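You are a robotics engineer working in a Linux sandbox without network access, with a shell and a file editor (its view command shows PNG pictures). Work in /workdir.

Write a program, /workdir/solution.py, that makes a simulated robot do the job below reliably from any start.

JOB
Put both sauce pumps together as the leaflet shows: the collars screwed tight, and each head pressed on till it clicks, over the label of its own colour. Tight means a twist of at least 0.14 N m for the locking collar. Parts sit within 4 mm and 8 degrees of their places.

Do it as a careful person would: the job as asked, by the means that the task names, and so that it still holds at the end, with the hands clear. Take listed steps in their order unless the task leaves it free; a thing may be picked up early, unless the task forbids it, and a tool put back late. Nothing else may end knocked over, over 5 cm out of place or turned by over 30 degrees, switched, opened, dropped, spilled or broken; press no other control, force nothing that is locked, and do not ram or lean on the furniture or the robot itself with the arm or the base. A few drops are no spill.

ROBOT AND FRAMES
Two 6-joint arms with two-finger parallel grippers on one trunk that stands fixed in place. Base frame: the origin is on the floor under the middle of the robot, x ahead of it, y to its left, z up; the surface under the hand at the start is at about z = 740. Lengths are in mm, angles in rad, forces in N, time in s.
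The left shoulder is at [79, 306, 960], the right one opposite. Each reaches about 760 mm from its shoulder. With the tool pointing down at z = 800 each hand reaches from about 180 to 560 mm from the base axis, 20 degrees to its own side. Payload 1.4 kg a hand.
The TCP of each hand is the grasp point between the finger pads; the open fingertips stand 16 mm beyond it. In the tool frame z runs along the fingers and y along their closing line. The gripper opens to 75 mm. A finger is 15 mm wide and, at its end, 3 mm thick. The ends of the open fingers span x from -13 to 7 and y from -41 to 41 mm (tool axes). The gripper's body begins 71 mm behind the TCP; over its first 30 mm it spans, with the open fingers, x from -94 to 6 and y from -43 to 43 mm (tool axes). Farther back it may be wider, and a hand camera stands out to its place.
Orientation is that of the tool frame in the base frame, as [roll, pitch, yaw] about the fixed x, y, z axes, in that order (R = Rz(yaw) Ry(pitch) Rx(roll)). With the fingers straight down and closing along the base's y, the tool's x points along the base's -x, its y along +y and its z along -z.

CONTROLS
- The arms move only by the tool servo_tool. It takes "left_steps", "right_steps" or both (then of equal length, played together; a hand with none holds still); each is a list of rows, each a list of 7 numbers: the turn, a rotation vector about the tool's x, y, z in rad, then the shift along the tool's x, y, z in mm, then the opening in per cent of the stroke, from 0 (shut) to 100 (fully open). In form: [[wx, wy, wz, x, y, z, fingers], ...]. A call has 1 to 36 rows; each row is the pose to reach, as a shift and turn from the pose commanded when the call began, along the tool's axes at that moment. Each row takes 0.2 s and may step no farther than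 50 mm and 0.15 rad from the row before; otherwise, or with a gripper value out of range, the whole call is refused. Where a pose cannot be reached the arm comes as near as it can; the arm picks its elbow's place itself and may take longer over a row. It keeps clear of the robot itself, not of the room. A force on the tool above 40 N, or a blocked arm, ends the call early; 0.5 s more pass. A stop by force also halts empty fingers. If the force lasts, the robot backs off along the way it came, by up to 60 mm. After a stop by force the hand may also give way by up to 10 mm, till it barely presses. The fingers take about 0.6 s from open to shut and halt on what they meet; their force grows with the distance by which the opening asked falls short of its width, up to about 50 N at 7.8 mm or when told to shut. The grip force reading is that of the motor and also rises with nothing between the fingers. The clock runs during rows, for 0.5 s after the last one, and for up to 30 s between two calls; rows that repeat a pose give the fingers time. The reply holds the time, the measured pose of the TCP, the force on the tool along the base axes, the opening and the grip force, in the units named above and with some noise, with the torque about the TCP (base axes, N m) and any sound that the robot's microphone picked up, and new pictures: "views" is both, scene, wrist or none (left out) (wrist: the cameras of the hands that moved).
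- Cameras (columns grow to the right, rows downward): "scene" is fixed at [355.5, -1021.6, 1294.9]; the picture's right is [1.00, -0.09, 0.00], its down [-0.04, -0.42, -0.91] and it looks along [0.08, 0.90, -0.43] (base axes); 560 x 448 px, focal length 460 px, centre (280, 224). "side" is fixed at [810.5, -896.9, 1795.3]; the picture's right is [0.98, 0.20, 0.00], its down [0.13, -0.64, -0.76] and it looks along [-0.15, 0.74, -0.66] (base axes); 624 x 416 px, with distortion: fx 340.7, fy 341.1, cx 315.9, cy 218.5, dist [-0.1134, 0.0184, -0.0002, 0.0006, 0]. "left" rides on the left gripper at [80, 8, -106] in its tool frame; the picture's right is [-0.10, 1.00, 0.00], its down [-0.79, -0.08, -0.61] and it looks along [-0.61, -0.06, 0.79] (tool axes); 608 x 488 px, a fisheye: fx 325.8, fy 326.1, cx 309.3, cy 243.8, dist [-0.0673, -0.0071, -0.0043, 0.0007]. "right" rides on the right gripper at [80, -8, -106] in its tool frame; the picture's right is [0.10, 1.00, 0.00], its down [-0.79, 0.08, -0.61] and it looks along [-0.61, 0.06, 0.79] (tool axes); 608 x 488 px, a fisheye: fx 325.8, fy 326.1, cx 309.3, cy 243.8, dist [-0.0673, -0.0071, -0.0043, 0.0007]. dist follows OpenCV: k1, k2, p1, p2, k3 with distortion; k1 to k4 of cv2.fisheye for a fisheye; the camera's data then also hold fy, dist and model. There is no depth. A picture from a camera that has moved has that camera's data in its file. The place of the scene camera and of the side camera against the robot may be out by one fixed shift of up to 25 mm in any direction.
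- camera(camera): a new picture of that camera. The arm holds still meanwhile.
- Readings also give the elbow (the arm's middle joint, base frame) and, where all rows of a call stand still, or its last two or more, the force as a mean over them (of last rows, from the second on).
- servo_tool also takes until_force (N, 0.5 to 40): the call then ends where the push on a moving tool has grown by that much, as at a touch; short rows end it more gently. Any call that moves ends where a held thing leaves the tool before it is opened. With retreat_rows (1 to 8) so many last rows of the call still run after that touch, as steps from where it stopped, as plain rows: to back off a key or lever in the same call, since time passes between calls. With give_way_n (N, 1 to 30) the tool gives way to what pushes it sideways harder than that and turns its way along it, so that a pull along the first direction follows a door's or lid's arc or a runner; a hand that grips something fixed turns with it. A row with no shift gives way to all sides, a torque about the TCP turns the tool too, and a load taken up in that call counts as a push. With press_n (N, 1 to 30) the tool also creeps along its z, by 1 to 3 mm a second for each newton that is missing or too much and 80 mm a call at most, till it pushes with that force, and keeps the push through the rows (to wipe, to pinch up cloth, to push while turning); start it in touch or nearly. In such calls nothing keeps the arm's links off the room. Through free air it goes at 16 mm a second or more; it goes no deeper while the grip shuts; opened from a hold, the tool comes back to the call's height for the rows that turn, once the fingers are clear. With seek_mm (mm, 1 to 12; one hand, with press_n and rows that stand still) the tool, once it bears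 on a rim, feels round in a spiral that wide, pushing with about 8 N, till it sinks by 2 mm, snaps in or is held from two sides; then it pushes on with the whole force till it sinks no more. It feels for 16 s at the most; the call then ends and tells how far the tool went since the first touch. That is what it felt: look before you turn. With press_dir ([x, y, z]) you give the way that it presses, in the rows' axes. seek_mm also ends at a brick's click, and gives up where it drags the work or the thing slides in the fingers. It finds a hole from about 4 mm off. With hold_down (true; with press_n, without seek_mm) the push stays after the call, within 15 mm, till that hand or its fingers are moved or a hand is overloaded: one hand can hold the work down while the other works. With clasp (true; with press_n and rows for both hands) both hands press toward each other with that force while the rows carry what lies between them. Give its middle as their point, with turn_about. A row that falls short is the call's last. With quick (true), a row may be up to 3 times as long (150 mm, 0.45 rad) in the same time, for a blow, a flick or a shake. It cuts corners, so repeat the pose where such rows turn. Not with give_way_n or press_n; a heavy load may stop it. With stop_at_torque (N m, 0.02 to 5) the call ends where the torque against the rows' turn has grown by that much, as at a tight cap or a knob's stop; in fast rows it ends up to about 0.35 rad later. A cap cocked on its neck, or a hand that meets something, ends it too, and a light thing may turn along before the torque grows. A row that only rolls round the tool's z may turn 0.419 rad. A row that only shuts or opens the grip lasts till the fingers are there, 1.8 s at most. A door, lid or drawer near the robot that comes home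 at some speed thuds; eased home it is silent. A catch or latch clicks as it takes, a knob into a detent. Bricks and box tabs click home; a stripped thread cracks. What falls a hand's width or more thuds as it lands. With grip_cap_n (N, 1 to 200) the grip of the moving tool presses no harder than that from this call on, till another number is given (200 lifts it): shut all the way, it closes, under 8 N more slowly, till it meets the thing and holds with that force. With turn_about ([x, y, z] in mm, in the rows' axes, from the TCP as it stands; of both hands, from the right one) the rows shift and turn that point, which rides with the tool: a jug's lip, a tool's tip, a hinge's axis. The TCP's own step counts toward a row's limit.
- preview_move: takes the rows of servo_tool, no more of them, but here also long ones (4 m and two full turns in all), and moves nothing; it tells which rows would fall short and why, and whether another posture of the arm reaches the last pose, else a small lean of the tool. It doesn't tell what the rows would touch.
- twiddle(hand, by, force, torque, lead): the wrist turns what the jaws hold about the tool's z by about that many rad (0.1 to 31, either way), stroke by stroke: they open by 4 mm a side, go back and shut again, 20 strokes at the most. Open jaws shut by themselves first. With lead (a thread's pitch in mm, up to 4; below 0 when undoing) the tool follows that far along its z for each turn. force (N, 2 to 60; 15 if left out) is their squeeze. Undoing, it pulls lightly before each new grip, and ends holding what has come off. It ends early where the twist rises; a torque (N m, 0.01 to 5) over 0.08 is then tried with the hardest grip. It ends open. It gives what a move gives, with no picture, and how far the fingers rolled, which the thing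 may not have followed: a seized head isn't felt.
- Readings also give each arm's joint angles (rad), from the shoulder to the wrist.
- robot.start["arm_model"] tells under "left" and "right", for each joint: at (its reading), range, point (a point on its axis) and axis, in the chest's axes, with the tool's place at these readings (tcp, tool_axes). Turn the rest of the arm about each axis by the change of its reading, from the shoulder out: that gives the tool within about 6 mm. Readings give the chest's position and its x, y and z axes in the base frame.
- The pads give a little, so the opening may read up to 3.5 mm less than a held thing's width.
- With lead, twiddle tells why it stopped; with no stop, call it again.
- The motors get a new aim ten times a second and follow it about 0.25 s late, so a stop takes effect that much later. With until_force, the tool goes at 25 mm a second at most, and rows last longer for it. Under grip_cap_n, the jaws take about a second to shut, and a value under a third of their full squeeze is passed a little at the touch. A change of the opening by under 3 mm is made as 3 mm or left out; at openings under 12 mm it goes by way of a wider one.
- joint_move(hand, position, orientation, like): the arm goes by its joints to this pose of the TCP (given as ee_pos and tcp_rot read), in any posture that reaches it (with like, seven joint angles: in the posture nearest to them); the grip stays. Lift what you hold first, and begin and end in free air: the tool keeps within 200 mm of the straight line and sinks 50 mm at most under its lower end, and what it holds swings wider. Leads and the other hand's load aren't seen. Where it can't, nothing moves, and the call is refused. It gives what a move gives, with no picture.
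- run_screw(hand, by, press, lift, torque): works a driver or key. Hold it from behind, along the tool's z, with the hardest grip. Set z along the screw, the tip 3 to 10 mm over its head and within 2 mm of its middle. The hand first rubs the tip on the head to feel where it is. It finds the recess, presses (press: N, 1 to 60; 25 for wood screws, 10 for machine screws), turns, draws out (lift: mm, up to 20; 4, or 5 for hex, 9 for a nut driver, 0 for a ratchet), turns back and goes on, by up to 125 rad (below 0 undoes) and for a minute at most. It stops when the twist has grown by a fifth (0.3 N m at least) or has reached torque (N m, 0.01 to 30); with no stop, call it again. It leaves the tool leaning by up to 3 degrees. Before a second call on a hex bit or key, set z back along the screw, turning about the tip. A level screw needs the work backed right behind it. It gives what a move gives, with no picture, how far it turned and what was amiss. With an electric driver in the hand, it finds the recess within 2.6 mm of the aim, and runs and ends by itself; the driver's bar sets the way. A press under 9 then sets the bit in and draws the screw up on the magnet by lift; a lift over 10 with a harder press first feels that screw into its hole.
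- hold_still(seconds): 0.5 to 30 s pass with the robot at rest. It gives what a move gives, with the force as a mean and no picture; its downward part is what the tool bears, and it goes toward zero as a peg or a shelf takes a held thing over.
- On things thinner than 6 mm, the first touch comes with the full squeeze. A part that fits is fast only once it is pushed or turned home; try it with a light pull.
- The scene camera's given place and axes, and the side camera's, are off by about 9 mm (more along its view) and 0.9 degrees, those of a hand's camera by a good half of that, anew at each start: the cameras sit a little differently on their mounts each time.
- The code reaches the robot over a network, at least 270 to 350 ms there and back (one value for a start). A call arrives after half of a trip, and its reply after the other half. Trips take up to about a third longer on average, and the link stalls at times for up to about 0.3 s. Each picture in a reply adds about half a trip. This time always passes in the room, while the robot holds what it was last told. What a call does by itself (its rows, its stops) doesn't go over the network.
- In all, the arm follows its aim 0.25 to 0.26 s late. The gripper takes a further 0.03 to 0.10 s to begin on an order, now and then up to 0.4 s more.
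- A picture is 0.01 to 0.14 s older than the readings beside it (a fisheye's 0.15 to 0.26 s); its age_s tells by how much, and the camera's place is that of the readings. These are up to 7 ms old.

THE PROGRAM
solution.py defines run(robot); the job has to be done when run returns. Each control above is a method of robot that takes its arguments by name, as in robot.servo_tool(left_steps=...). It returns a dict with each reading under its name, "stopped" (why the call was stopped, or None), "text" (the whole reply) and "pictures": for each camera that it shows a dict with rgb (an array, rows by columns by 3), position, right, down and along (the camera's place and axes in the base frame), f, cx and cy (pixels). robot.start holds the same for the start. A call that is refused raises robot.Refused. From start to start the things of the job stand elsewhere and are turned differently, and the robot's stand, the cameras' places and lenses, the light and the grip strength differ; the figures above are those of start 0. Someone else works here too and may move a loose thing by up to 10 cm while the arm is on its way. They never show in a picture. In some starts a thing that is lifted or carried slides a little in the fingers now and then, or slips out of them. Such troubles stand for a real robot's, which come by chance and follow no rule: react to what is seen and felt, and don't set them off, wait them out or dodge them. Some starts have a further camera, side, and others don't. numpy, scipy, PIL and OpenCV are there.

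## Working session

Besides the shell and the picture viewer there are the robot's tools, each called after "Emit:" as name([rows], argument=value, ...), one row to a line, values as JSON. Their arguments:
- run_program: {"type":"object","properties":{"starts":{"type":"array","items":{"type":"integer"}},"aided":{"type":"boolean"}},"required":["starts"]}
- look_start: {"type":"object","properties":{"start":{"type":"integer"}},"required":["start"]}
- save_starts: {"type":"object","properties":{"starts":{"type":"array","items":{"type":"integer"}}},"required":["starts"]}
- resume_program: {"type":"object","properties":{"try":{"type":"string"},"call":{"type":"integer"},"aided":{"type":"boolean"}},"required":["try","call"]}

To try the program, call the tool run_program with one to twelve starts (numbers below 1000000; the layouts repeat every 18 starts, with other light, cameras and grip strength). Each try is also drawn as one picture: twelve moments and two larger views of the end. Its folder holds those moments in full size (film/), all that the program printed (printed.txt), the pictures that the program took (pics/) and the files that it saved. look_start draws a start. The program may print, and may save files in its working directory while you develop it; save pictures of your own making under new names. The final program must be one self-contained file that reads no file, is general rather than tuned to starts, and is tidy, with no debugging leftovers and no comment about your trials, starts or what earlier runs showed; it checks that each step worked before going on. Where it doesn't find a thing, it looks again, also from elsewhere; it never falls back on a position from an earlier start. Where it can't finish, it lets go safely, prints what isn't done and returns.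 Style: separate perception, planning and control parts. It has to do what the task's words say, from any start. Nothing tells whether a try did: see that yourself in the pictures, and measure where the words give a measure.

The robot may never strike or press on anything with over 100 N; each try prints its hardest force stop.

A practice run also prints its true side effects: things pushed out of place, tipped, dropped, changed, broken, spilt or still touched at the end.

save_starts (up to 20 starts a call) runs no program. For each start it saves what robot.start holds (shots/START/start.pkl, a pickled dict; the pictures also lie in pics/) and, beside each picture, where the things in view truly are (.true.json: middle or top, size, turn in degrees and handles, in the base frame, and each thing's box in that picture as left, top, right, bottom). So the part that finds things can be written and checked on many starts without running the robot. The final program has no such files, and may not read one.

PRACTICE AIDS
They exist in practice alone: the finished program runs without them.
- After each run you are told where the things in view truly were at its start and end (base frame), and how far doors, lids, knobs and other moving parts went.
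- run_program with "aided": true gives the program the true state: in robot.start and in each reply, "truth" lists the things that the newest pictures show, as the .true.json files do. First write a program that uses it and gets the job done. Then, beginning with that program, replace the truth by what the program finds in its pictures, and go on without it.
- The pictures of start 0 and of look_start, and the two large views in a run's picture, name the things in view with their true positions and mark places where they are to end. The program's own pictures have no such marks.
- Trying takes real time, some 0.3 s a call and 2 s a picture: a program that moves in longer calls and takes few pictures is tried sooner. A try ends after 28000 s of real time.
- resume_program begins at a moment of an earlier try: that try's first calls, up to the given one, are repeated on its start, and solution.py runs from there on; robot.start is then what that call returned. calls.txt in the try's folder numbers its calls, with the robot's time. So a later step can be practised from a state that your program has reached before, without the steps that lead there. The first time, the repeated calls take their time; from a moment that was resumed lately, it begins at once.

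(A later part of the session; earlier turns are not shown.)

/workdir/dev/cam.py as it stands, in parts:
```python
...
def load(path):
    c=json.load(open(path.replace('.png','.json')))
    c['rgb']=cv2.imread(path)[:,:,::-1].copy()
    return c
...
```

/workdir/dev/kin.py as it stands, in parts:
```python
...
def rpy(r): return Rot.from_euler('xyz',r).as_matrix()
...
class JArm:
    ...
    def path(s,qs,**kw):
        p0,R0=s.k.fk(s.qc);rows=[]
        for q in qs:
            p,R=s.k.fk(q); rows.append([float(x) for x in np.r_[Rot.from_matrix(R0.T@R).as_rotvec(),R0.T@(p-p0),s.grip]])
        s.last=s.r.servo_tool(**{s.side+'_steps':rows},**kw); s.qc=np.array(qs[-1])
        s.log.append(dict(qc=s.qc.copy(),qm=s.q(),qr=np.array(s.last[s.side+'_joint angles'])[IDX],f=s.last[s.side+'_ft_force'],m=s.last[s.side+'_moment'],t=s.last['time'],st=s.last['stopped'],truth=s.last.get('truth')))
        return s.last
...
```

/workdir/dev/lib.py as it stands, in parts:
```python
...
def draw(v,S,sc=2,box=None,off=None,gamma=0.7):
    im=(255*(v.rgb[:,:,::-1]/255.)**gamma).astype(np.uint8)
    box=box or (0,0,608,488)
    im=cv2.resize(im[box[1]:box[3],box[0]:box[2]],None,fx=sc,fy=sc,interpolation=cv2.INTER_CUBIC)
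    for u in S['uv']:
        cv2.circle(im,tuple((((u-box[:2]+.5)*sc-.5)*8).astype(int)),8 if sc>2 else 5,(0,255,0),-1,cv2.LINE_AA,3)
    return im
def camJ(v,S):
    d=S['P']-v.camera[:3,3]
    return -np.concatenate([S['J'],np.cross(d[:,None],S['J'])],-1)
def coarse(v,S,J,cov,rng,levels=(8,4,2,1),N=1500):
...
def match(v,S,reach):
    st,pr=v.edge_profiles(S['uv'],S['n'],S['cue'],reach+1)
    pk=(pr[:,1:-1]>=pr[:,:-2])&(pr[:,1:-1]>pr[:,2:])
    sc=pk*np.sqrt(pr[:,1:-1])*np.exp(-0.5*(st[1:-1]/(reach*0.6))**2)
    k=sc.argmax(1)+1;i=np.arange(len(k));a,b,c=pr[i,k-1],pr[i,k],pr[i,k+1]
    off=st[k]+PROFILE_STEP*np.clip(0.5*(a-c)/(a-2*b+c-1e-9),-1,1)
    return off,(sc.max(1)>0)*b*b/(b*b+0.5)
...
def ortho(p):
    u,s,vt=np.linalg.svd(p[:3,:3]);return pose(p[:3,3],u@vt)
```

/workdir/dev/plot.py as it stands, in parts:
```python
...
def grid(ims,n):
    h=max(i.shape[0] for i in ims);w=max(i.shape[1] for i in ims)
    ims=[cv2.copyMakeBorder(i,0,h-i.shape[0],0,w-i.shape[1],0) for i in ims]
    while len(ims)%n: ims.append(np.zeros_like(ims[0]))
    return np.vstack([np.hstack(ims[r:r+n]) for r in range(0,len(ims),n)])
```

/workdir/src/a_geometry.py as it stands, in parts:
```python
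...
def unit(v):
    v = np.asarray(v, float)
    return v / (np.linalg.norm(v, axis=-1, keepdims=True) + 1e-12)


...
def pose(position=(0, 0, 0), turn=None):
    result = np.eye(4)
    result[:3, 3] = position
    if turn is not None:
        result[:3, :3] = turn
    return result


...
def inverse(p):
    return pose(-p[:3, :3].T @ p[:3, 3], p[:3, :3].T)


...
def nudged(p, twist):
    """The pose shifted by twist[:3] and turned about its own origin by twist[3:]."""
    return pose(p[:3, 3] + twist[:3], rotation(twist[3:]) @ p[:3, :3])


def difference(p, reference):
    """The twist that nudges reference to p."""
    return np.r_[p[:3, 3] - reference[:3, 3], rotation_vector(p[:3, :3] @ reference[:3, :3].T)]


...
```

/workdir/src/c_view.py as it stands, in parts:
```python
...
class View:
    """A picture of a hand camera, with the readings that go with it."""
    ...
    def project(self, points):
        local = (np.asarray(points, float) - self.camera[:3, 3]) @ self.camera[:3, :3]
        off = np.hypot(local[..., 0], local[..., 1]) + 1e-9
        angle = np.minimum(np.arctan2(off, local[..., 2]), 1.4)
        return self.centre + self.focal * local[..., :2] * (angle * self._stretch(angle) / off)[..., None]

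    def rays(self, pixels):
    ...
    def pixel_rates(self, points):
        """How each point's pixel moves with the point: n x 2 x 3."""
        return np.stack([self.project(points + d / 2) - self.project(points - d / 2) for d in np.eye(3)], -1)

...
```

View /workdir/start0/pics/000_scene.png

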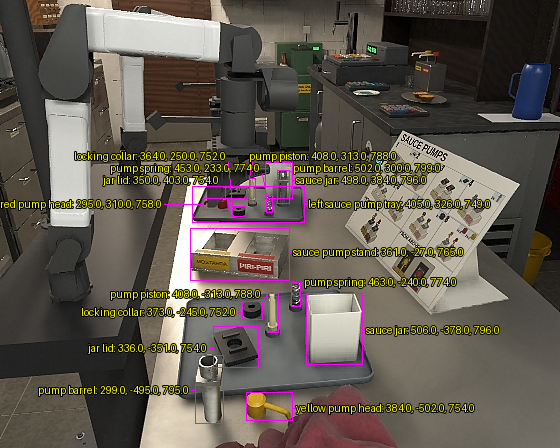

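```bash
cd /workdir && cat dev/t5.py dev/t6.py dev/t3.py; ls runs/008_start0 runs/008_start0/pics | head -30; cat solution.py | tail -25
```

```text
exec(open('/workdir/dev/lib.py').read())
from scipy.optimize import least_squares
O=pickle.load(open('dev/views0.pkl','rb'))+pickle.load(open('dev/views1.pkl','rb'))
cams,B,D,intr=pickle.load(open('dev/ba.pkl','rb'))
def grav(K,q):
    p,R,P,A=K.fk(q,True)
    ms=[(1,(P[1]+P[2])/2,1.2),(2,(P[2]+P[3])/2,0.9),(3,P[4],0.45),(4,P[5],0.4),(5,p+R@[-44,0,-90],0.7)]
    return np.array([sum(m*9.81e-3*A[j]@np.cross(c-P[j],[0,0,-1]) for k,c,m in ms if k>=j) for j in range(6)])
for st in (0,4,15):
  d0=pickle.load(open(f'shots/{st}/start.pkl','rb'))
  for side in ('left','right'):
    K=Kin(d0['arm_model'][side])
    Q=[(o,c) for o,c in zip(O,cams) if o['st']==st and o['side']==side and not o['l'].get('close')]
    G=np.array([grav(K,o['l']['qm']) for o,c in Q]);rel=inverse(Q[0][0]['rel'])
    Dd=np.array([np.clip((o['l']['qc']-o['l']['qm'])/0.01,-1,1) for o,c in Q])
    def res(x,mode):
        r=[]
        for (o,c),g,dd in zip(Q,G,Dd):
            q=o['l']['qm']+x[:6]/100+(mode>0)*x[12:18]*g/100+(mode>1)*(x[18:24]*dd/100+x[24:30]*np.tanh(g/0.1)/100)
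            T=pose(*K.fk(q));T=nudged(rel,np.r_[x[6:9],x[9:12]/100]).__rmatmul__(T)
            if mode>2:
                T=pose(x[30:33],rotation(x[33:36]/100))@T
            r.append(difference(c,T)*[1,1,1,250,250,250])
        return np.array(r)
    for mode in (0,1,2,3):
        s=least_squares(lambda x:np.r_[res(x,mode).ravel(),x*0.05],np.zeros(36),loss='soft_l1')
        r=res(s.x,mode);print(st,side,mode,'med',np.median(np.abs(r),0)*1.48,'off',s.x[:6],'mount',s.x[6:12],'flex',s.x[12:18] if mode else '')
        if mode>1: print('     back',s.x[18:24],'gsign',s.x[24:30],'base',s.x[30:])
exec(open('/workdir/dev/lib.py').read())
O=pickle.load(open('dev/views0.pkl','rb'))+pickle.load(open('dev/views1.pkl','rb'))
cams,B,D,intr=pickle.load(open('dev/ba.pkl','rb'));HH=pickle.load(open('dev/baH.pkl','rb'))
exec(open('dev/t5.py').read().split('def grav')[1].split('for st in')[0].join(['def grav','']))
def feats(K,o,qoff,mount):
    q=o['l']['qm'];p,R,P,A=K.fk(q+qoff,True);T=pose(p,R)@mount;c=T[:3,3];g=grav(K,q)
    dd=np.clip((o['l']['qc']-q)/0.01,-1,1)
    tw=lambda a,P:np.r_[np.cross(a,c-P),a]
    Jq=[tw(A[j],P[j]) for j in range(6)]
    F={}
    F['off']=[(J,.05) for J in Jq]
    F['mount']=[(np.r_[a,0,0,0],6) for a in R.T]+[(np.r_[0,0,0,a],.012) for a in R.T]
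    F['back']=[(J*d,.003) for J,d in zip(Jq,dd)]
    F['flex']=[(Jq[j]*g[j],s) for j,s in zip(range(1,6),(.003,.003,.02,.02,.02))]
    F['gsign']=[(Jq[j]*np.tanh(g[j]/.1),.003) for j in (3,4,5)]
    F['baset']=[(np.r_[a,0,0,0],4) for a in np.eye(3)]
    F['baser']=[(tw(a,P[0]),.012) for a in np.eye(3)[:2]]
    Rl=np.eye(3);lt=[];lr=[]
    for j in range(5):
        Rl=Rl@rotation(K.ax[j]*(q[j]+qoff[j]-K.at[j]))
        lt+=[(np.r_[a,0,0,0],1) for a in Rl.T];lr+=[(tw(a,P[j+1]),.005) for a in Rl.T]
    F['linkt']=lt;F['linkr']=lr
    F['scale']=[(Jq[j]*(q[j]-K.at[j]),.01) for j in range(6)]
    for k in (1,2): F[f'sin{k}']=[(Jq[j]*f(k*q[j]),.005) for j in range(6) for f in (np.sin,np.cos)]
    F['lin']=[(J*d,.1) for J,d in zip(Jq,o['l']['qc']-q)]
    return T,F
sets=['off mount','off mount back','off mount back baset','off mount back baser','off mount back baset baser','off mount lin baset baser','off mount back baset baser flex','off mount back baset baser gsign','off mount back baset baser linkt','off mount back baset baser linkr','off mount back baset baser scale','off mount back baset baser sin1','off mount back baset baser sin2','off mount back baset baser flex gsign linkt linkr','off mount back baset baser flex gsign linkt linkr scale sin1 sin2']
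res={s:[] for s in sets};par={s:[] for s in sets}
for st in (0,4,15):
  d0=pickle.load(open(f'shots/{st}/start.pkl','rb'))
  for side in ('left','right'):
    K=Kin(d0['arm_model'][side])
    Q=[(o,c,H) for o,c,H in zip(O,cams,HH) if o['st']==st and o['side']==side and not o['l'].get('close')]
    qoff=np.zeros(6);mount=inverse(Q[0][0]['rel'])
    for it in range(3):
        TF=[feats(K,o,qoff,mount) for o,c,H in Q];r=np.array([difference(c,T) for (o,c,H),(T,F) in zip(Q,TF)])
        W=np.array([np.linalg.cholesky(np.linalg.inv(np.linalg.inv(H)*4+np.diag(np.square([.3,.3,.3,.0015,.0015,.0015])))).T for o,c,H in Q])
        def fit(s,loo=False):
            A=np.array([[f*sg for k in s.split() for f,sg in F[k]] for T,F in TF]).transpose(0,2,1);sg=np.array([sg for k in s.split() for f,sg in TF[0][1][k]])
            Aw=W@A;rw=np.einsum('nij,nj->ni',W,r);w=np.ones(len(r))
            for _ in range(4):
                Hs=np.einsum('n,nij,nik->njk',w,Aw,Aw);gs=np.einsum('n,nij,ni->nj',w,Aw,rw);x=np.linalg.solve(Hs.sum(0)+np.eye(len(sg)),gs.sum(0))
                w=1/(1+((rw-Aw@x)**2).sum(1)/30)
            if not loo: return x*sg
            return x*sg,np.array([r[i]-A[i]@np.linalg.solve(Hs.sum(0)-Hs[i]+np.eye(len(sg)),gs.sum(0)-gs[i]) for i in range(len(r))])
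        if it<2:
            x=fit('off mount back baset baser');qoff+=x[:6];mount=nudged(mount,x[6:12])
    for s in sets:
        x,e=fit(s,True)
        tcp=np.array([(T@Q[0][0]['rel'])[:3,3]-T[:3,3] for T,F in TF]);e[:,:3]+=np.cross(e[:,3:],tcp)
        res[s].append(e);par[s].append(np.r_[x[:6]+qoff,x[6:]])
for s in sets:
    e=np.vstack(res[s])*[1,1,1,57.3,57.3,57.3];print(s.ljust(70),np.median(np.abs(e),0)*1.48,np.percentile(np.linalg.norm(e[:,:3],axis=1),90).round(2))
np.set_printoptions(precision=4,linewidth=220)
print(np.array(par['off mount back baset baser flex'])[:,[0,1,2,3,4,5]+list(range(12,28))])
np.set_printoptions(precision=2)
for e in res[sets[-2]][:2]: print(e[9:20]*[1,1,1,57.3,57.3,57.3])
exec(open('/workdir/dev/lib.py').read())
import os
O=pickle.load(open('dev/views0.pkl','rb'))+pickle.load(open('dev/views1.pkl','rb'))
B={st:start_truth(st) for st in (0,4,15)};B0={st:list(b) for st,b in B.items()}
D=dict(DIM);intr=np.zeros((2,6))
if os.path.exists('dev/ba.pkl'):
    cams,B,D0,intr=pickle.load(open('dev/ba.pkl','rb'));D.update(D0)
    for o,c in zip(O,cams):o['cam']=c
intr*=0
for a in sys.argv[2:]: D[a.split('=')[0]]=float(a.split('=')[1])
keys=[k for k in D if k not in('jar_z','bar_z','pis_z','col_z','head_z')]
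def mkview(o,ii):
    v=View(o['pic'],o['side'],0,0);v.camera=o['cam'];v.focal=v.focal+ii[:2];v.centre=v.centre+ii[2:4];v.distortion=v.distortion+np.r_[ii[4:],0,0]/100;return v
def dimJ(M,Ms,n,eye):
    r0=M[n].seen_from(eye);out={}
    for k,Mk in Ms.items():
        if n in Mk:
            r=Mk[n].seen_from(eye)
            if r.shape==r0.shape: out[k]=(r[:,:3]-r0[:,:3])/1e-4
    return r0,out
from scipy.spatial import cKDTree
for it in range(int(sys.argv[1])):
    M=models(D);Ms={}
    for k in keys:
        Mk=models({**D,k:D[k]+1e-4});e=np.array([200,150,300.])
        Ms[k]={n:s for n,s in Mk.items() if s.seen_from(e).shape!=M[n].seen_from(e).shape or np.abs(s.seen_from(e)-M[n].seen_from(e)).max()>0 or np.abs(s.rows-M[n].rows).max()>0}
    nb={st:len(b) for st,b in B.items()};ob={};n=len(keys)+12
    for st in B: ob[st]=n;n+=3*nb[st]
    H=np.zeros((n,n));g=np.zeros(n);back=[];tot=0
    for o in O:
        si=int(o['side']=='right');v=mkview(o,intr[si]);b=B[o['st']]
        S=samples(v,b,M,v.camera@o['rel'],75);off,w=match(v,S,2.5)
        gn=np.einsum('ni,nij->nj',S['n'],S['J']);C=np.einsum('ni,nij->nj',S['n'],camJ(v,S));A=np.zeros((len(off),n))
        for i,(nm,p) in enumerate(b):
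            m=S['own']==i
            if not m.any(): continue
            A[m,ob[o['st']]+3*i:ob[o['st']]+3*i+3]=np.c_[gn[m,:2],np.cross(S['P'][m]-p[:3,3],gn[m])[:,2]]
            r0,dj=dimJ(M,Ms,nm,apply(inverse(p),v.camera[:3,3]));idx=cKDTree(r0[:,:3]).query(apply(inverse(p),S['P'][m]))[1]
            for k,d in dj.items(): A[m,keys.index(k)]=((d[idx]@p[:3,:3].T)*gn[m]).sum(1)
        for j in range(6):
            v2=mkview(o,intr[si]+np.eye(6)[j]*.01) if 0 else None
            f,c,d=v.focal.copy(),v.centre.copy(),v.distortion.copy();e=np.eye(6)[j]*.01
            v.focal=f+e[:2];v.centre=c+e[2:4];v.distortion=d+np.r_[e[4:],0,0]/100
            A[:,len(keys)+6*si+j]=((v.project(S['P'])-S['uv'])*S['n']).sum(1)/.01
            v.focal,v.centre,v.distortion=f,c,d
        dist=np.linalg.norm(S['P']-v.camera[:3,3],axis=1)
        ww=w*S['w']/(1+(off/0.7)**2)*np.clip(250/dist,0,1.5)**4;tot+=ww.sum()
        Hc=C.T@(C*ww[:,None])+np.diag([1e-4]*3+[1]*3);Hx=C.T@(A*ww[:,None]);gc=C.T@(ww*off);Hi=np.linalg.inv(Hc)
        H+=A.T@(A*ww[:,None])-Hx.T@Hi@Hx;g+=A.T@(ww*off)-Hx.T@Hi@gc;back.append((Hi,Hx,gc));o['H']=Hc
    pr=np.r_[np.full(len(keys),1.),np.full(12,1e6),np.zeros(n-12-len(keys))];r=np.zeros(n)
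    for st in B:
        for i,((nm,p),(_,p0)) in enumerate(zip(B[st],B0[st])):
            d=difference(p0,p);k=ob[st]+3*i;pr[k:k+3]=[300,300,300/.017**2];r[k:k+3]=d[[0,1,5]]
    x=np.linalg.solve(H+np.diag(pr),g+pr*r)*1.4
    for k,d in zip(keys,x): D[k]+=d
    intr+=x[len(keys):len(keys)+12].reshape(2,6)
    for st in B: B[st]=[(nm,nudged(p,np.r_[x[ob[st]+3*i:][:2],0,0,0,x[ob[st]+3*i+2]])) for i,(nm,p) in enumerate(B[st])]
    for o,(Hi,Hx,gc) in zip(O,back): o['cam']=nudged(o['cam'],Hi@(gc*1.4-Hx@x))
    print(it,round(tot),np.abs(x[:len(keys)]).max().round(2),intr.ravel(),flush=True)
    pickle.dump(([o['cam'] for o in O],B,D,intr),open('dev/ba.pkl','wb'))
print({k:round(float(x),2) for k,x in D.items()})
pickle.dump([o['H'] for o in O],open('dev/baH.pkl','wb'))
runs/008_start0:
calls.txt
film
film.png
log.pkl
pics
printed.txt
solution.py

runs/008_start0/pics:
000_left.json
000_left.png
000_right.json
000_right.png
000_scene.json
000_scene.png
000_side.json
000_side.png
004_left.json
004_left.png
006_left.json
006_left.png
007_left.json
007_left.png
009_left.json
009_left.png
010_left.json
010_left.png
012_left.json
012_left.png
        return s.last
    def go(s,q,hold=1,step=30,**kw):
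        p0,R0=s.k.fk(s.qc);p,R=s.k.fk(q)
        n=int(max(1,np.ceil(np.linalg.norm(p-p0)/step),np.ceil(np.abs(q-s.qc).max()/0.08),np.ceil(Rot.from_matrix(R0.T@R).magnitude()/0.1)))
        return s.path([s.qc+(q-s.qc)*k/n for k in range(1,n+1)]+[q]*hold,**kw)
    def to(s,p,R,**kw):
        q,e=s.k.ik(np.array(p,float),R,s.qc)
        if e>0.1 or (q<s.k.rng[:,0]+.02).any() or (q>s.k.rng[:,1]-.02).any(): print('unreachable',p,q.round(2),e); return None
        return s.go(q,**kw)
import pickle
def run(robot):
    logs={}
    for side,sg in (('left',1),('right',-1)):
        a=JArm(robot,side); pics=[]
        a.to([330,300*sg,950],DOWN)
        a.to([330,170*sg,900],Ry(0.3)@DOWN)
        for g in (100,60,30,0,100):
            a.grip=g; a.go(a.qc,hold=5,views='wrist'); pics.append((a.last[side+'_grip_width'],a.log[-1],a.last['pictures'][side]))
        a.to([380,300*sg,950],Ry(-0.3)@DOWN); n=len(a.log)
        q0=a.qc.copy()
        for k in range(40): a.go(q0+0.05+k*0.0015,hold=0)
        logs[side]=(pics,a.log[n:])
    r=a.r.servo_tool(right_steps=[[0,0,0,-45*k,0,0,100] for k in range(1,9)]); print(r['text'])
    r=a.r.servo_tool(right_steps=[[0,0,0,45*k,0,0,100] for k in range(1,5)]); print(r['right_ee_pos'])
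    pickle.dump(logs,open('log.pkl','wb'))
```

```bash
cd /workdir && export OMP_NUM_THREADS=1 OPENBLAS_NUM_THREADS=1 && cat dev/plot.py && cat > dev/t9.py <<'E'
exec(open('/workdir/dev/lib.py').read())
np.set_printoptions(precision=1,suppress=True,linewidth=220)
for s in (1,3):
    L=pickle.load(open(f'runs/009_start{s}/log.pkl','rb'))
    for side in ('left',):
        pics,log=L[side]
        e=np.array([l['qc']-l['qm'] for l in log])*1000
        print(s,side);print(e.T)
E
python dev/t9.py
```

```text
import numpy as np, cv2
COL=[(255,0,0),(0,0,255),(0,160,0),(200,0,200),(0,140,255),(140,140,0)]
def plot(series,w=400,h=300,title='',lines=True):
    im=np.full((h,w,3),255,np.uint8)
    X=np.concatenate([np.asarray(s[0],float) for s in series]);Y=np.concatenate([np.asarray(s[1],float) for s in series])
    x0,x1,y0,y1=X.min(),X.max()+1e-9,Y.min(),Y.max()+1e-9
    f=lambda x,y:(int(30+(x-x0)/(x1-x0)*(w-40)),int(h-20-(y-y0)/(y1-y0)*(h-40)))
    if y0<0<y1: cv2.line(im,f(x0,0),f(x1,0),(200,200,200))
    if x0<0<x1: cv2.line(im,f(0,y0),f(0,y1),(200,200,200))
    for i,s in enumerate(series):
        P=[f(x,y) for x,y in zip(s[0],s[1])]
        for j,p in enumerate(P):
            cv2.circle(im,p,2,COL[i%6],-1)
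            if j and lines: cv2.line(im,P[j-1],p,COL[i%6],1)
    for t,p in ((f'{title}  ymax {y1:.3g}',(2,12)),(f'ymin {y0:.3g}  x {x0:.3g}..{x1:.3g}',(2,h-4))): cv2.putText(im,t,p,0,0.42,(0,0,0))
    return im
def grid(ims,n):
    h=max(i.shape[0] for i in ims);w=max(i.shape[1] for i in ims)
    ims=[cv2.copyMakeBorder(i,0,h-i.shape[0],0,w-i.shape[1],0) for i in ims]
    while len(ims)%n: ims.append(np.zeros_like(ims[0]))
    return np.vstack([np.hstack(ims[r:r+n]) for r in range(0,len(ims),n)])
1 left
[[ 5.6  6.6  6.   7.5  8.3 10.  10.8 10.5 10.7 12.1  8.9  9.6 10.2 10.8 12.4 12.9 13.7 13.7 10.3 11.8 11.8  9.   5.   7.   7.7  9.1 10.8  8.8  9.7 11.5  8.2  9.9 10.7 11.6 12.   8.2  9.4  5.3  7.7  8. ]
 [15.4 13.4 14.4 18.2 19.  20.7 21.2 14.1 14.3 17.8 17.8 18.8 14.4 16.9 17.2 14.5 16.6 17.  18.6 20.1 15.1 16.1 17.9 21.6 17.7 18.5 14.5 15.4 16.2 18.2 18.1 19.2 17.3 16.5 17.9 15.4 16.8 18.  17.5 19. ]
 [12.8 13.1 14.8 11.3  7.5  8.3  9.8 10.7 13.2  8.7  8.8 11.2 12.5 12.4 14.7 14.4 14.8 10.2 11.4 10.9 13.1 11.6 12.6  9.4 11.3 13.  13.  14.   9.8  9.9 10.2  8.2  8.7 10.4  5.5  9.2 10.5  5.6  6.2  6.3]
 [24.9 18.7 18.3 21.5 22.9 21.9 22.4 21.  20.7 23.  23.1 22.  17.2 19.4 19.2 16.6 18.6 20.1 21.1 22.8 15.9 17.8 18.7 20.8 21.9 22.  20.5 20.6 22.4 24.9 21.9 21.3 24.1 24.6 26.7 22.1 23.9 26.6 25.9 25. ]
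 [20.8 15.7 14.9 16.  17.6 19.7 19.  19.9 19.3 20.6 15.5 16.4 14.  15.7 17.3 18.4 19.8 19.5 15.3 17.  17.3 19.  14.8 16.5 16.1 17.9 20.  15.6 16.6 18.1 12.5 14.6 14.3 16.  18.1 15.  16.5 15.3 16.3 15. ]
 [13.   8.9  8.4  7.7  8.5 12.3 11.9 12.7 12.9 12.1 15.  11.8  9.1 11.9 13.4 14.9 15.8 15.7 11.3 12.7 13.7 14.9  8.9 10.8  9.5 12.8 12.5 12.5 15.3 17.1  9.7 11.4 12.2 13.  15.4 11.6 12.7 11.6 13.   8.3]]
3 left
[[ 5.7  6.1  7.5  7.3  8.4  6.7  5.8  7.2  7.2  9.1 10.5  6.3  8.3  7.9  6.5  8.   8.4  6.   6.7  6.7  8.6  7.   8.3  8.7  8.1 10.3  8.2  8.4  9.5  9.3 10.2 11.3 12.3 10.8 10.3  7.2  6.7  8.4  7.2  7.9]
 [16.5 17.2 16.5 17.9 19.7 20.1 21.4 22.5 23.  20.3 20.3 20.9 20.8 20.4 20.  17.3 17.7 20.1 22.7 19.8 20.5 21.6 17.9 19.9 19.4 20.9 22.7 23.1 18.7 20.3 17.  19.2 14.9 16.2 18.7 19.5 19.3 18.3 17.6 17.6]
 [19.1 10.7 12.8 14.4 12.3 13.8 13.5 11.8 13.9 14.8 13.5 14.2  9.7  9.  10.8 12.8 10.   9.5  7.1  8.6 10.2  8.5 10.4 10.9 12.4 12.5  8.2  5.1  6.6  7.6  8.   8.7 11.7 12.2  9.5 10.2  8.3  8.  11.2 10.9]
 [24.7 26.4 22.6 22.  23.7 24.1 25.3 25.4 25.1 23.4 25.2 25.9 26.1 24.3 24.2 23.3 25.  25.3 26.5 25.  25.4 25.4 24.3 26.1 26.4 27.2 29.1 30.9 27.  28.8 26.  27.6 20.1 22.7 24.  24.9 25.8 26.5 26.3 23.9]
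 [23.9 16.2 18.1 17.4 18.7 16.9 15.9 17.6 14.9 16.9 18.7 15.2 18.1 15.6 17.  17.5 16.2 16.3 17.9 16.6 18.3 18.1 17.9 17.3 17.8 19.3 19.2 18.8 18.  19.4 19.8 21.3 21.7 22.1 21.8 21.5 19.3 21.1 21.8 22. ]
 [15.  13.4 15.8 15.6 15.7 15.  13.2 14.5 14.5 16.3 18.7 13.6 14.4 13.  12.6 12.  12.4 10.1 10.7  9.7 11.5 12.9 12.2 12.6 11.9 12.2 14.  12.1 11.1 11.  13.8 14.9 13.8 14.3 13.8 15.6 12.1 11.8 13.5 13.2]]
```

View /workdir/runs/009_start10/film.png

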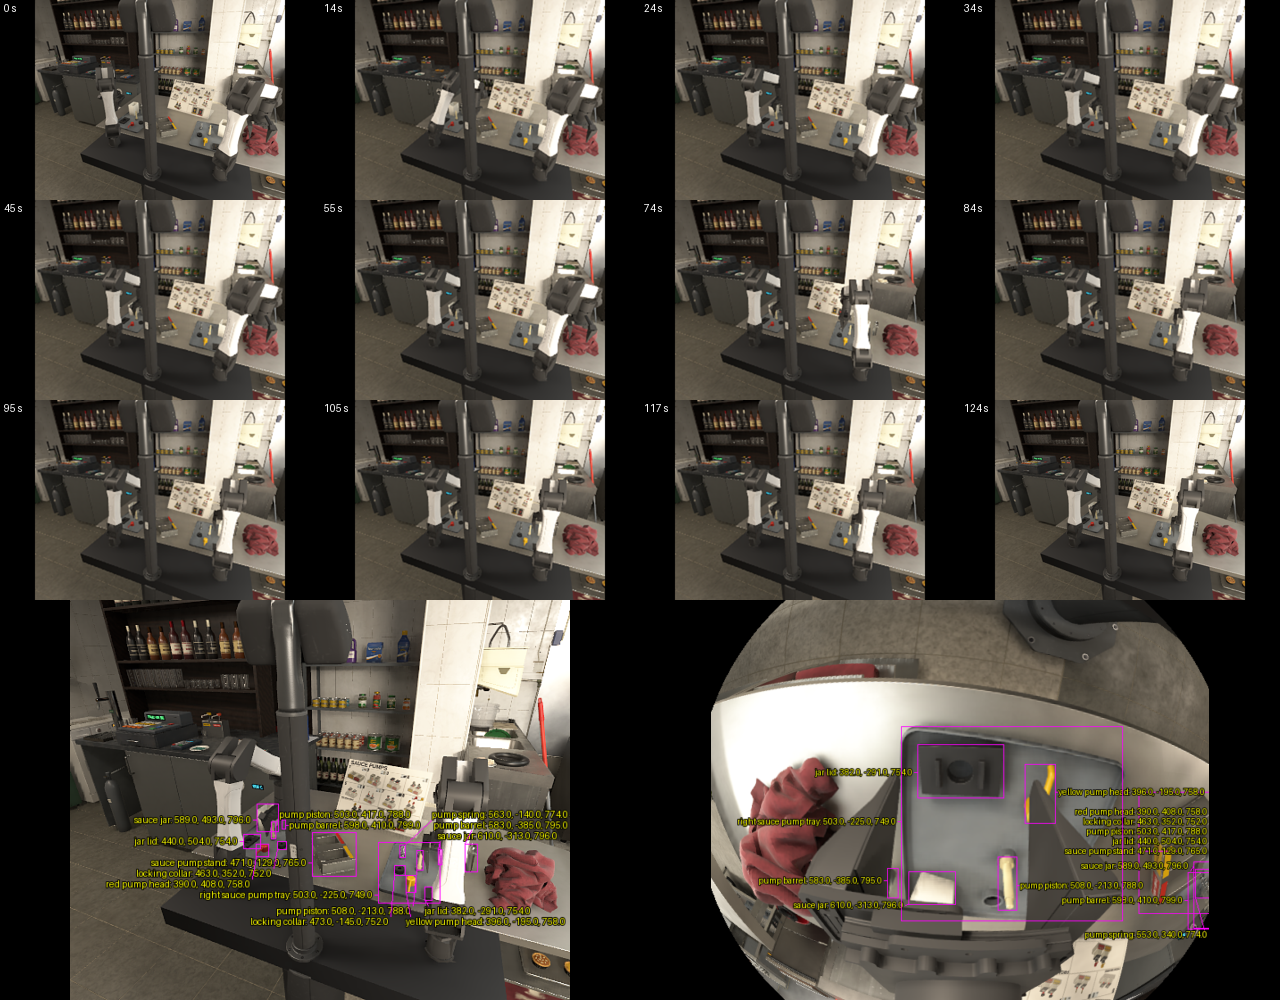

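```bash
cd /workdir && export OMP_NUM_THREADS=1 OPENBLAS_NUM_THREADS=1 && cat > dev/t10.py <<'E'
exec(open('/workdir/dev/lib.py').read())
L=pickle.load(open(f'runs/009_start1/log.pkl','rb'))
pics,log=L['left']
ims=[]
for w,l,p in pics[:4]:
    print(w)
    im=(255*(p['rgb'][:,:,::-1]/255.)**0.55).astype(np.uint8)
    ims.append(cv2.resize(im[170:470,90:530],None,fx=1.8,fy=1.8,interpolation=cv2.INTER_CUBIC))
cv2.imwrite('v/a.jpg',grid(ims,2))
E
python dev/t10.py
```

```text
75.0
45.0
22.9
0.0
```

View /workdir/v/a.jpg

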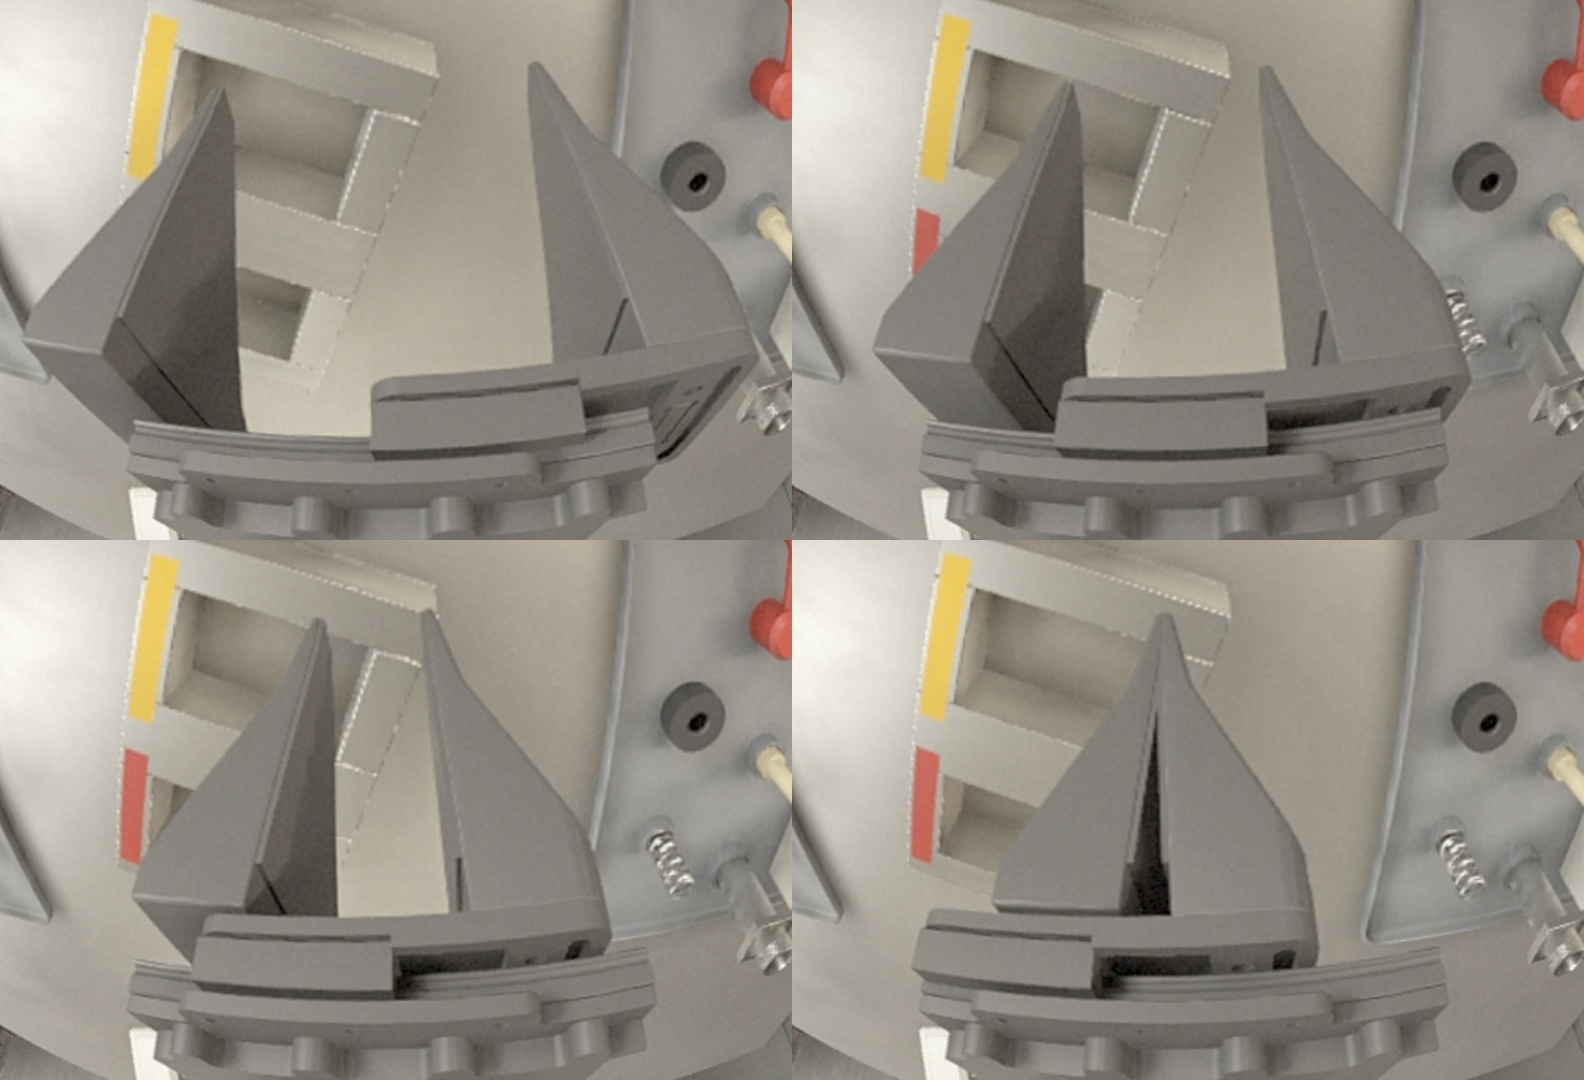

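```bash
cd /workdir && export OMP_NUM_THREADS=1 OPENBLAS_NUM_THREADS=1 && cat > dev/t11.py <<'E'
exec(open('/workdir/dev/lib.py').read())
from kin import rpy
d0=pickle.load(open('shots/1/start.pkl','rb'))
def relcam(d,side):
    p=d['pictures'][side];v=View(p,side,0,0)
    return inverse(pose(d[side+'_ee_pos'],rpy(d[side+'_tcp_rot'])))@v.camera
REL={s:ortho(np.mean([relcam(pickle.load(open(f'shots/{k}/start.pkl','rb')),s) for k in range(18)],0)) for s in ('left','right')}
print(REL);pickle.dump(REL,open('dev/rel.pkl','wb'))
L=pickle.load(open(f'runs/009_start1/log.pkl','rb'))
pics,log=L['left']
def ray(k,u):
    v=View(pics[k][2],'left',0,0);v.camera=REL['left'];return v.rays(np.array(u)/1.8+(90,170))
def tri(a,b,sg):
    A=np.zeros((3,3));g=np.zeros(3)
    for k,u in (a,b):
        r=ray(k,u);Pm=np.eye(3)-np.outer(r,r);A+=Pm;g+=Pm@(REL['left'][:3,3]-EY*sg*pics[k][0]/2)
    return np.linalg.solve(A,g)
print('tipL',tri((0,(220,88)),(3,(368,75)),-1),'tipR',tri((0,(535,62)),(3,(377,74)),1))
print('outerL',tri((0,(25,340)),(3,(203,360)),-1),'innerL',tri((0,(120,318)),(3,(335,322)),-1))
print('outerR',tri((0,(748,325)),(3,(518,366)),1),'kneeR',tri((0,(712,250)),(3,(495,283)),1),'knee2R',tri((0,(572,128)),(3,(402,148)),1))
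print('farL',tri((0,(233,118)),(2,(329,105)),-1))
ims=[]
for k in range(0,18,2):
    d=pickle.load(open(f'shots/{k}/start.pkl','rb'));im=(255*(d['pictures']['left']['rgb'][:,:,::-1]/255.)**0.55).astype(np.uint8)
    ims.append(im[170:470,70:550])
cv2.imwrite('v/a.jpg',grid(ims,3))
E
python dev/t11.py
```

```text
{'left': array([[  -0.1 ,   -0.79,   -0.61,   79.69],
       [   1.  ,   -0.08,   -0.06,    7.99],
       [  -0.  ,   -0.61,    0.79, -106.28],
       [   0.  ,    0.  ,    0.  ,    1.  ]]), 'right': array([[   0.1 ,   -0.79,   -0.61,   79.39],
       [   1.  ,    0.08,    0.06,   -7.42],
       [  -0.  ,   -0.61,    0.79, -105.15],
       [   0.  ,    0.  ,    0.  ,    1.  ]])}
tipL [ 6.7  -5.55 12.04] tipR [ 7.6  -3.23 10.39]
outerL [  7.92 -27.92 -65.07] innerL [  7.79  -7.98 -57.79]
outerR [  7.53  18.   -67.5 ] kneeR [  8.41  16.25 -52.44] knee2R [ 1.06  1.78 -8.56]
farL [-3.37 -5.3  14.22]
```

View /workdir/v/a.jpg

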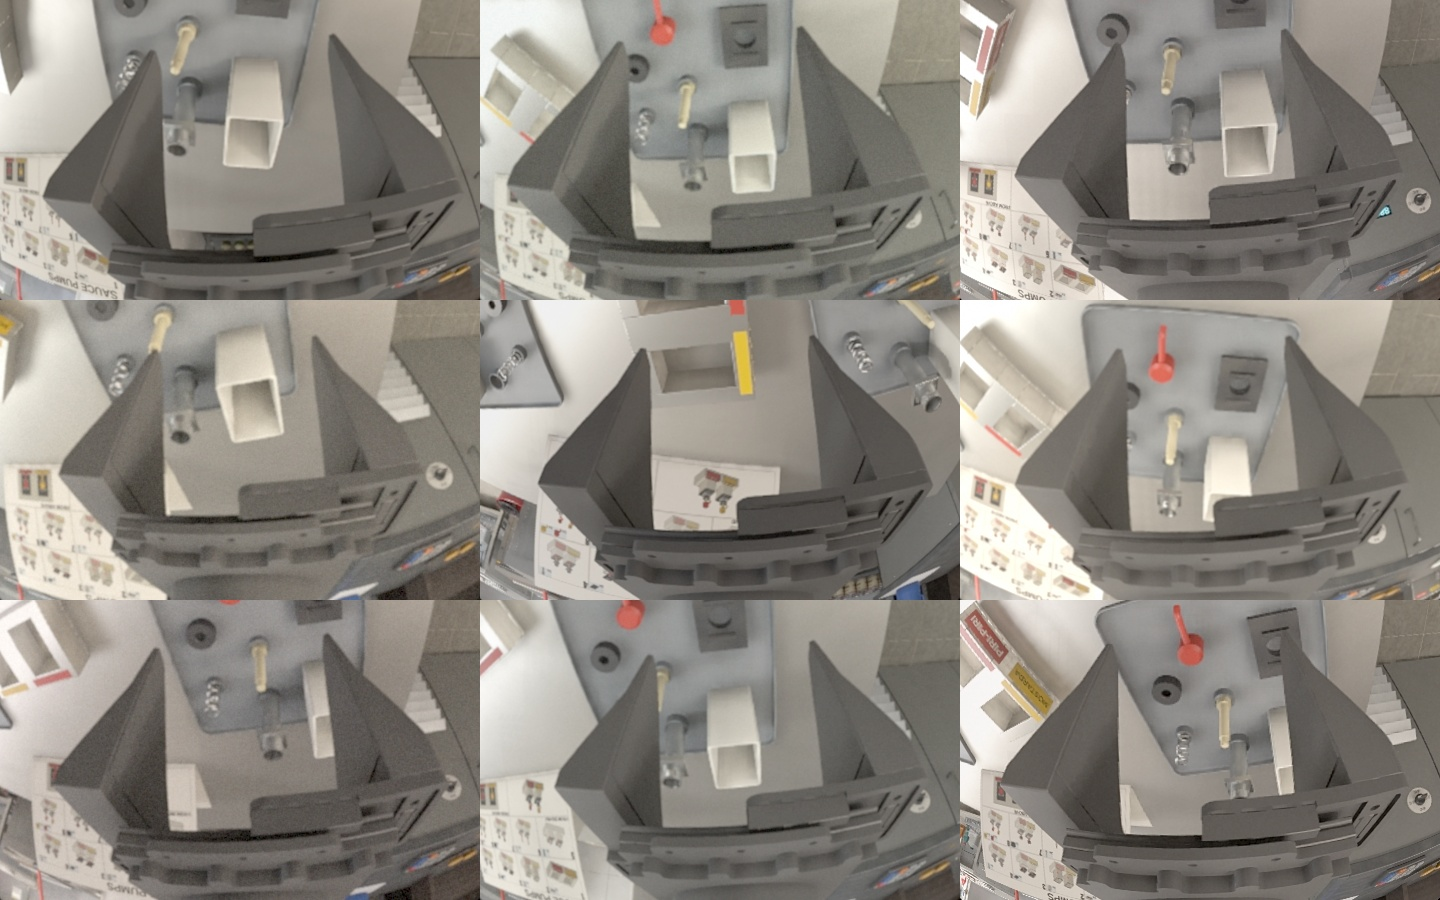

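```bash
cd /workdir && export OMP_NUM_THREADS=1 OPENBLAS_NUM_THREADS=1 && cat > dev/t12.py <<'E'
exec(open('/workdir/dev/lib.py').read())
from kin import rpy
def relcam(d,side):
    p=d['pictures'][side];v=View(p,side,0,0)
    return ortho(inverse(pose(d[side+'_ee_pos'],rpy(d[side+'_tcp_rot'])))@v.camera)
D=[pickle.load(open(f'shots/{k}/start.pkl','rb')) for k in range(18)]
REL={(k,s):relcam(D[k],s) for k in range(18) for s in ('left','right')}
for s in ('left','right'): print(np.std([difference(REL[k,s],REL[0,s]) for k in range(18)],0)*[1,1,1,57,57,57])
O=[(k,s,75,D[k]['pictures'][s]) for k in range(18) for s in ('left','right')]
for k in (1,3,7,10):
    L=pickle.load(open(f'runs/009_start{k}/log.pkl','rb'))
    for s in L: O+=[(k,s,w,p) for w,l,p in L[s][0]]
O=[(k,s,w,View(p,s,0,0)) for k,s,w,p in O]
# polylines: (side sign, out, knots)
PL=[(-1,-EY,[(6,-2.5,14),(6.5,-4.5,3),(7,-8,-10),(7,-13,-25),(7,-18,-40),(7,-23,-58)]),
    (1,EY,[(6,2.5,14),(6.5,4.5,3),(7,7,-10),(7,12,-25),(7,17,-40),(7,21,-50)]),
    (-1,EY,[(-8,0,14),(-14,-0.5,0),(-24,-1.5,-15),(-36,-2.5,-30),(-48,-3.5,-45)]),
    (1,-EY,[(-8,0,14),(-14,0.5,0),(-24,1.5,-15),(-36,2.5,-30)]),
    (-1,EZ,[(5,-2.3,16),(5,-0.3,16)]),(1,EZ,[(5,0.3,16),(5,2.3,16)])]
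K=np.array([k for p in PL for k in p[2]],float);K0=K.copy()
import os
cam=dict(REL)
if os.path.exists('dev/fing.pkl') and len(sys.argv)>2: K,cam=pickle.load(open('dev/fing.pkl','rb'))
def samp(v,w):
    W=[];sg=[];out=[];T=[];i=0
    for s,o,kn in PL:
        for j in range(len(kn)-1):
            n=max(2,round(np.linalg.norm(K[i+j+1]-K[i+j])/1.5))
            for t in (np.arange(n)+.5)/n:
                r=np.zeros(len(K));r[i+j]=1-t;r[i+j+1]=t;W.append(r);sg.append(s);out.append(o);T.append(K[i+j+1]-K[i+j])
        i+=len(kn)
    W=np.array(W);P=W@K+np.outer(sg,EY)*w/2;out=np.array(out);T=np.array(T)
    ok=np.ones(len(P),bool)
    if w<20: ok&=~((out[:,1]*sg)<0)
    uv=v.project(P);ok&=uv[:,1]<375
    W,P,out,T,uv=W[ok],P[ok],out[ok],T[ok],uv[ok]
    J=v.pixel_rates(P);t=np.einsum('nij,nj->ni',J,T);n=unit(t[:,::-1]*(1,-1));n*=np.sign((np.einsum('nij,nj->ni',J,out)*n).sum(1))[:,None]
    return dict(P=P,uv=uv,J=J,n=n,cue=np.full(len(P),ANY),w=np.ones(len(P)),W=W)
rng=np.random.default_rng(0)
if len(sys.argv)<3:
  for k,s,w,v in O[:36]:
    v.camera=cam[k,s];S=samp(v,w);S['cue'][:]=DARK
    x,sc=coarse(v,S,camJ(v,S),np.diag(np.square([3.5]*3+[.009]*3)),rng,levels=(8,4,2),N=500);cam[k,s]=nudged(cam[k,s],x);v.maps={}
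keys=list(cam)
for it in range(int(sys.argv[1])):
    n=K.size+6*len(keys);H=np.zeros((n,n));g=np.zeros(n);reach=max(2.5,7-it*.7) if len(sys.argv)<3 else 2.5;E=[]
    for k,s,w,v in O:
        v.camera=cam[k,s];S=samp(v,w);off,ww=match(v,S,reach);gn=np.einsum('ni,nij->nj',S['n'],S['J'])
        A=np.zeros((len(off),n));A[:,:K.size]=(S['W'][:,:,None]*gn[:,None]).reshape(len(off),-1);c=K.size+6*keys.index((k,s));A[:,c:c+6]=np.einsum('ni,nij->nj',S['n'],camJ(v,S))
        ww=ww/(1+(off/(reach*.3))**2);H+=A.T@(A*ww[:,None]);g+=A.T@(ww*off);E.append(np.median(np.abs(off)))
    pr=np.r_[np.tile([1/5**2,1/5**2,1/2**2],len(K)),np.tile(1/np.square([3]*3+[.006]*3),len(keys))]
    r=np.r_[(K0-K).ravel(),np.concatenate([difference(REL[k],cam[k]) for k in keys])]
    x=np.linalg.solve(H+np.diag(pr),g+pr*r);K+=x[:K.size].reshape(-1,3)
    for i,k in enumerate(keys): cam[k]=nudged(cam[k],x[K.size+6*i:][:6])
    print(it,np.round([np.mean(E),np.max(E)],2),end=';')
pickle.dump((K,cam),open('dev/fing.pkl','wb'))
print();i=0
for p in PL: print(K[i:i+len(p[2])].round(1).tolist());i+=len(p[2])
d=np.array([difference(cam[k],REL[k]) for k in keys])*[1,1,1,57,57,57];print(d.mean(0),d.std(0))
ims=[]
for k,s,w,v in [O[i] for i in (0,5,37,39,47,53)]:
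    v.camera=cam[k,s];ims.append(draw(v,samp(v,w),1.8,(90,170,530,420),gamma=.55))
cv2.imwrite('v/a.jpg',grid(ims,2))
E
python dev/t12.py 14
```

```text
[0.77 0.6  0.39 0.06 0.05 0.06]
[0.8  0.76 0.34 0.05 0.05 0.06]
0 [1.67 3.21];1 [0.5 1.7];2 [0.32 1.45];3 [0.33 1.31];4 [0.33 1.23];5 [0.33 1.24];6 [0.32 1.28];7 [0.31 1.33];8 [0.31 1.42];9 [0.31 1.54];10 [0.32 1.65];11 [0.32 1.72];12 [0.32 1.81];13 [0.32 1.88];
[[7.8, -1.3, 13.9], [6.5, -4.3, 3.1], [6.8, -6.5, -11.1], [6.8, -12.3, -25.0], [6.9, -21.1, -46.3], [8.8, -22.6, -58.0]]
[[6.3, 3.4, 14.0], [6.4, 5.3, 3.0], [6.3, 7.9, -10.7], [7.5, 12.5, -25.0], [8.0, 18.3, -40.1], [8.2, 22.1, -49.9]]
[[-7.6, 0.3, 13.9], [-17.7, 0.4, 2.0], [-31.7, -0.6, -13.8], [-45.5, -1.5, -29.2], [-54.5, -1.6, -44.4]]
[[-7.4, 0.6, 13.9], [-17.8, 0.5, 1.8], [-31.9, 1.5, -13.6], [-44.7, 2.3, -28.8]]
[[3.5, 0.3, 16.0], [3.9, 0.4, 16.0]]
[[6.5, 0.2, 15.2], [6.5, 2.1, 15.7]]
[ 0.41 -0.15  0.02  0.    0.    0.01] [4.05 2.9  4.8  0.28 0.31 0.23]
```

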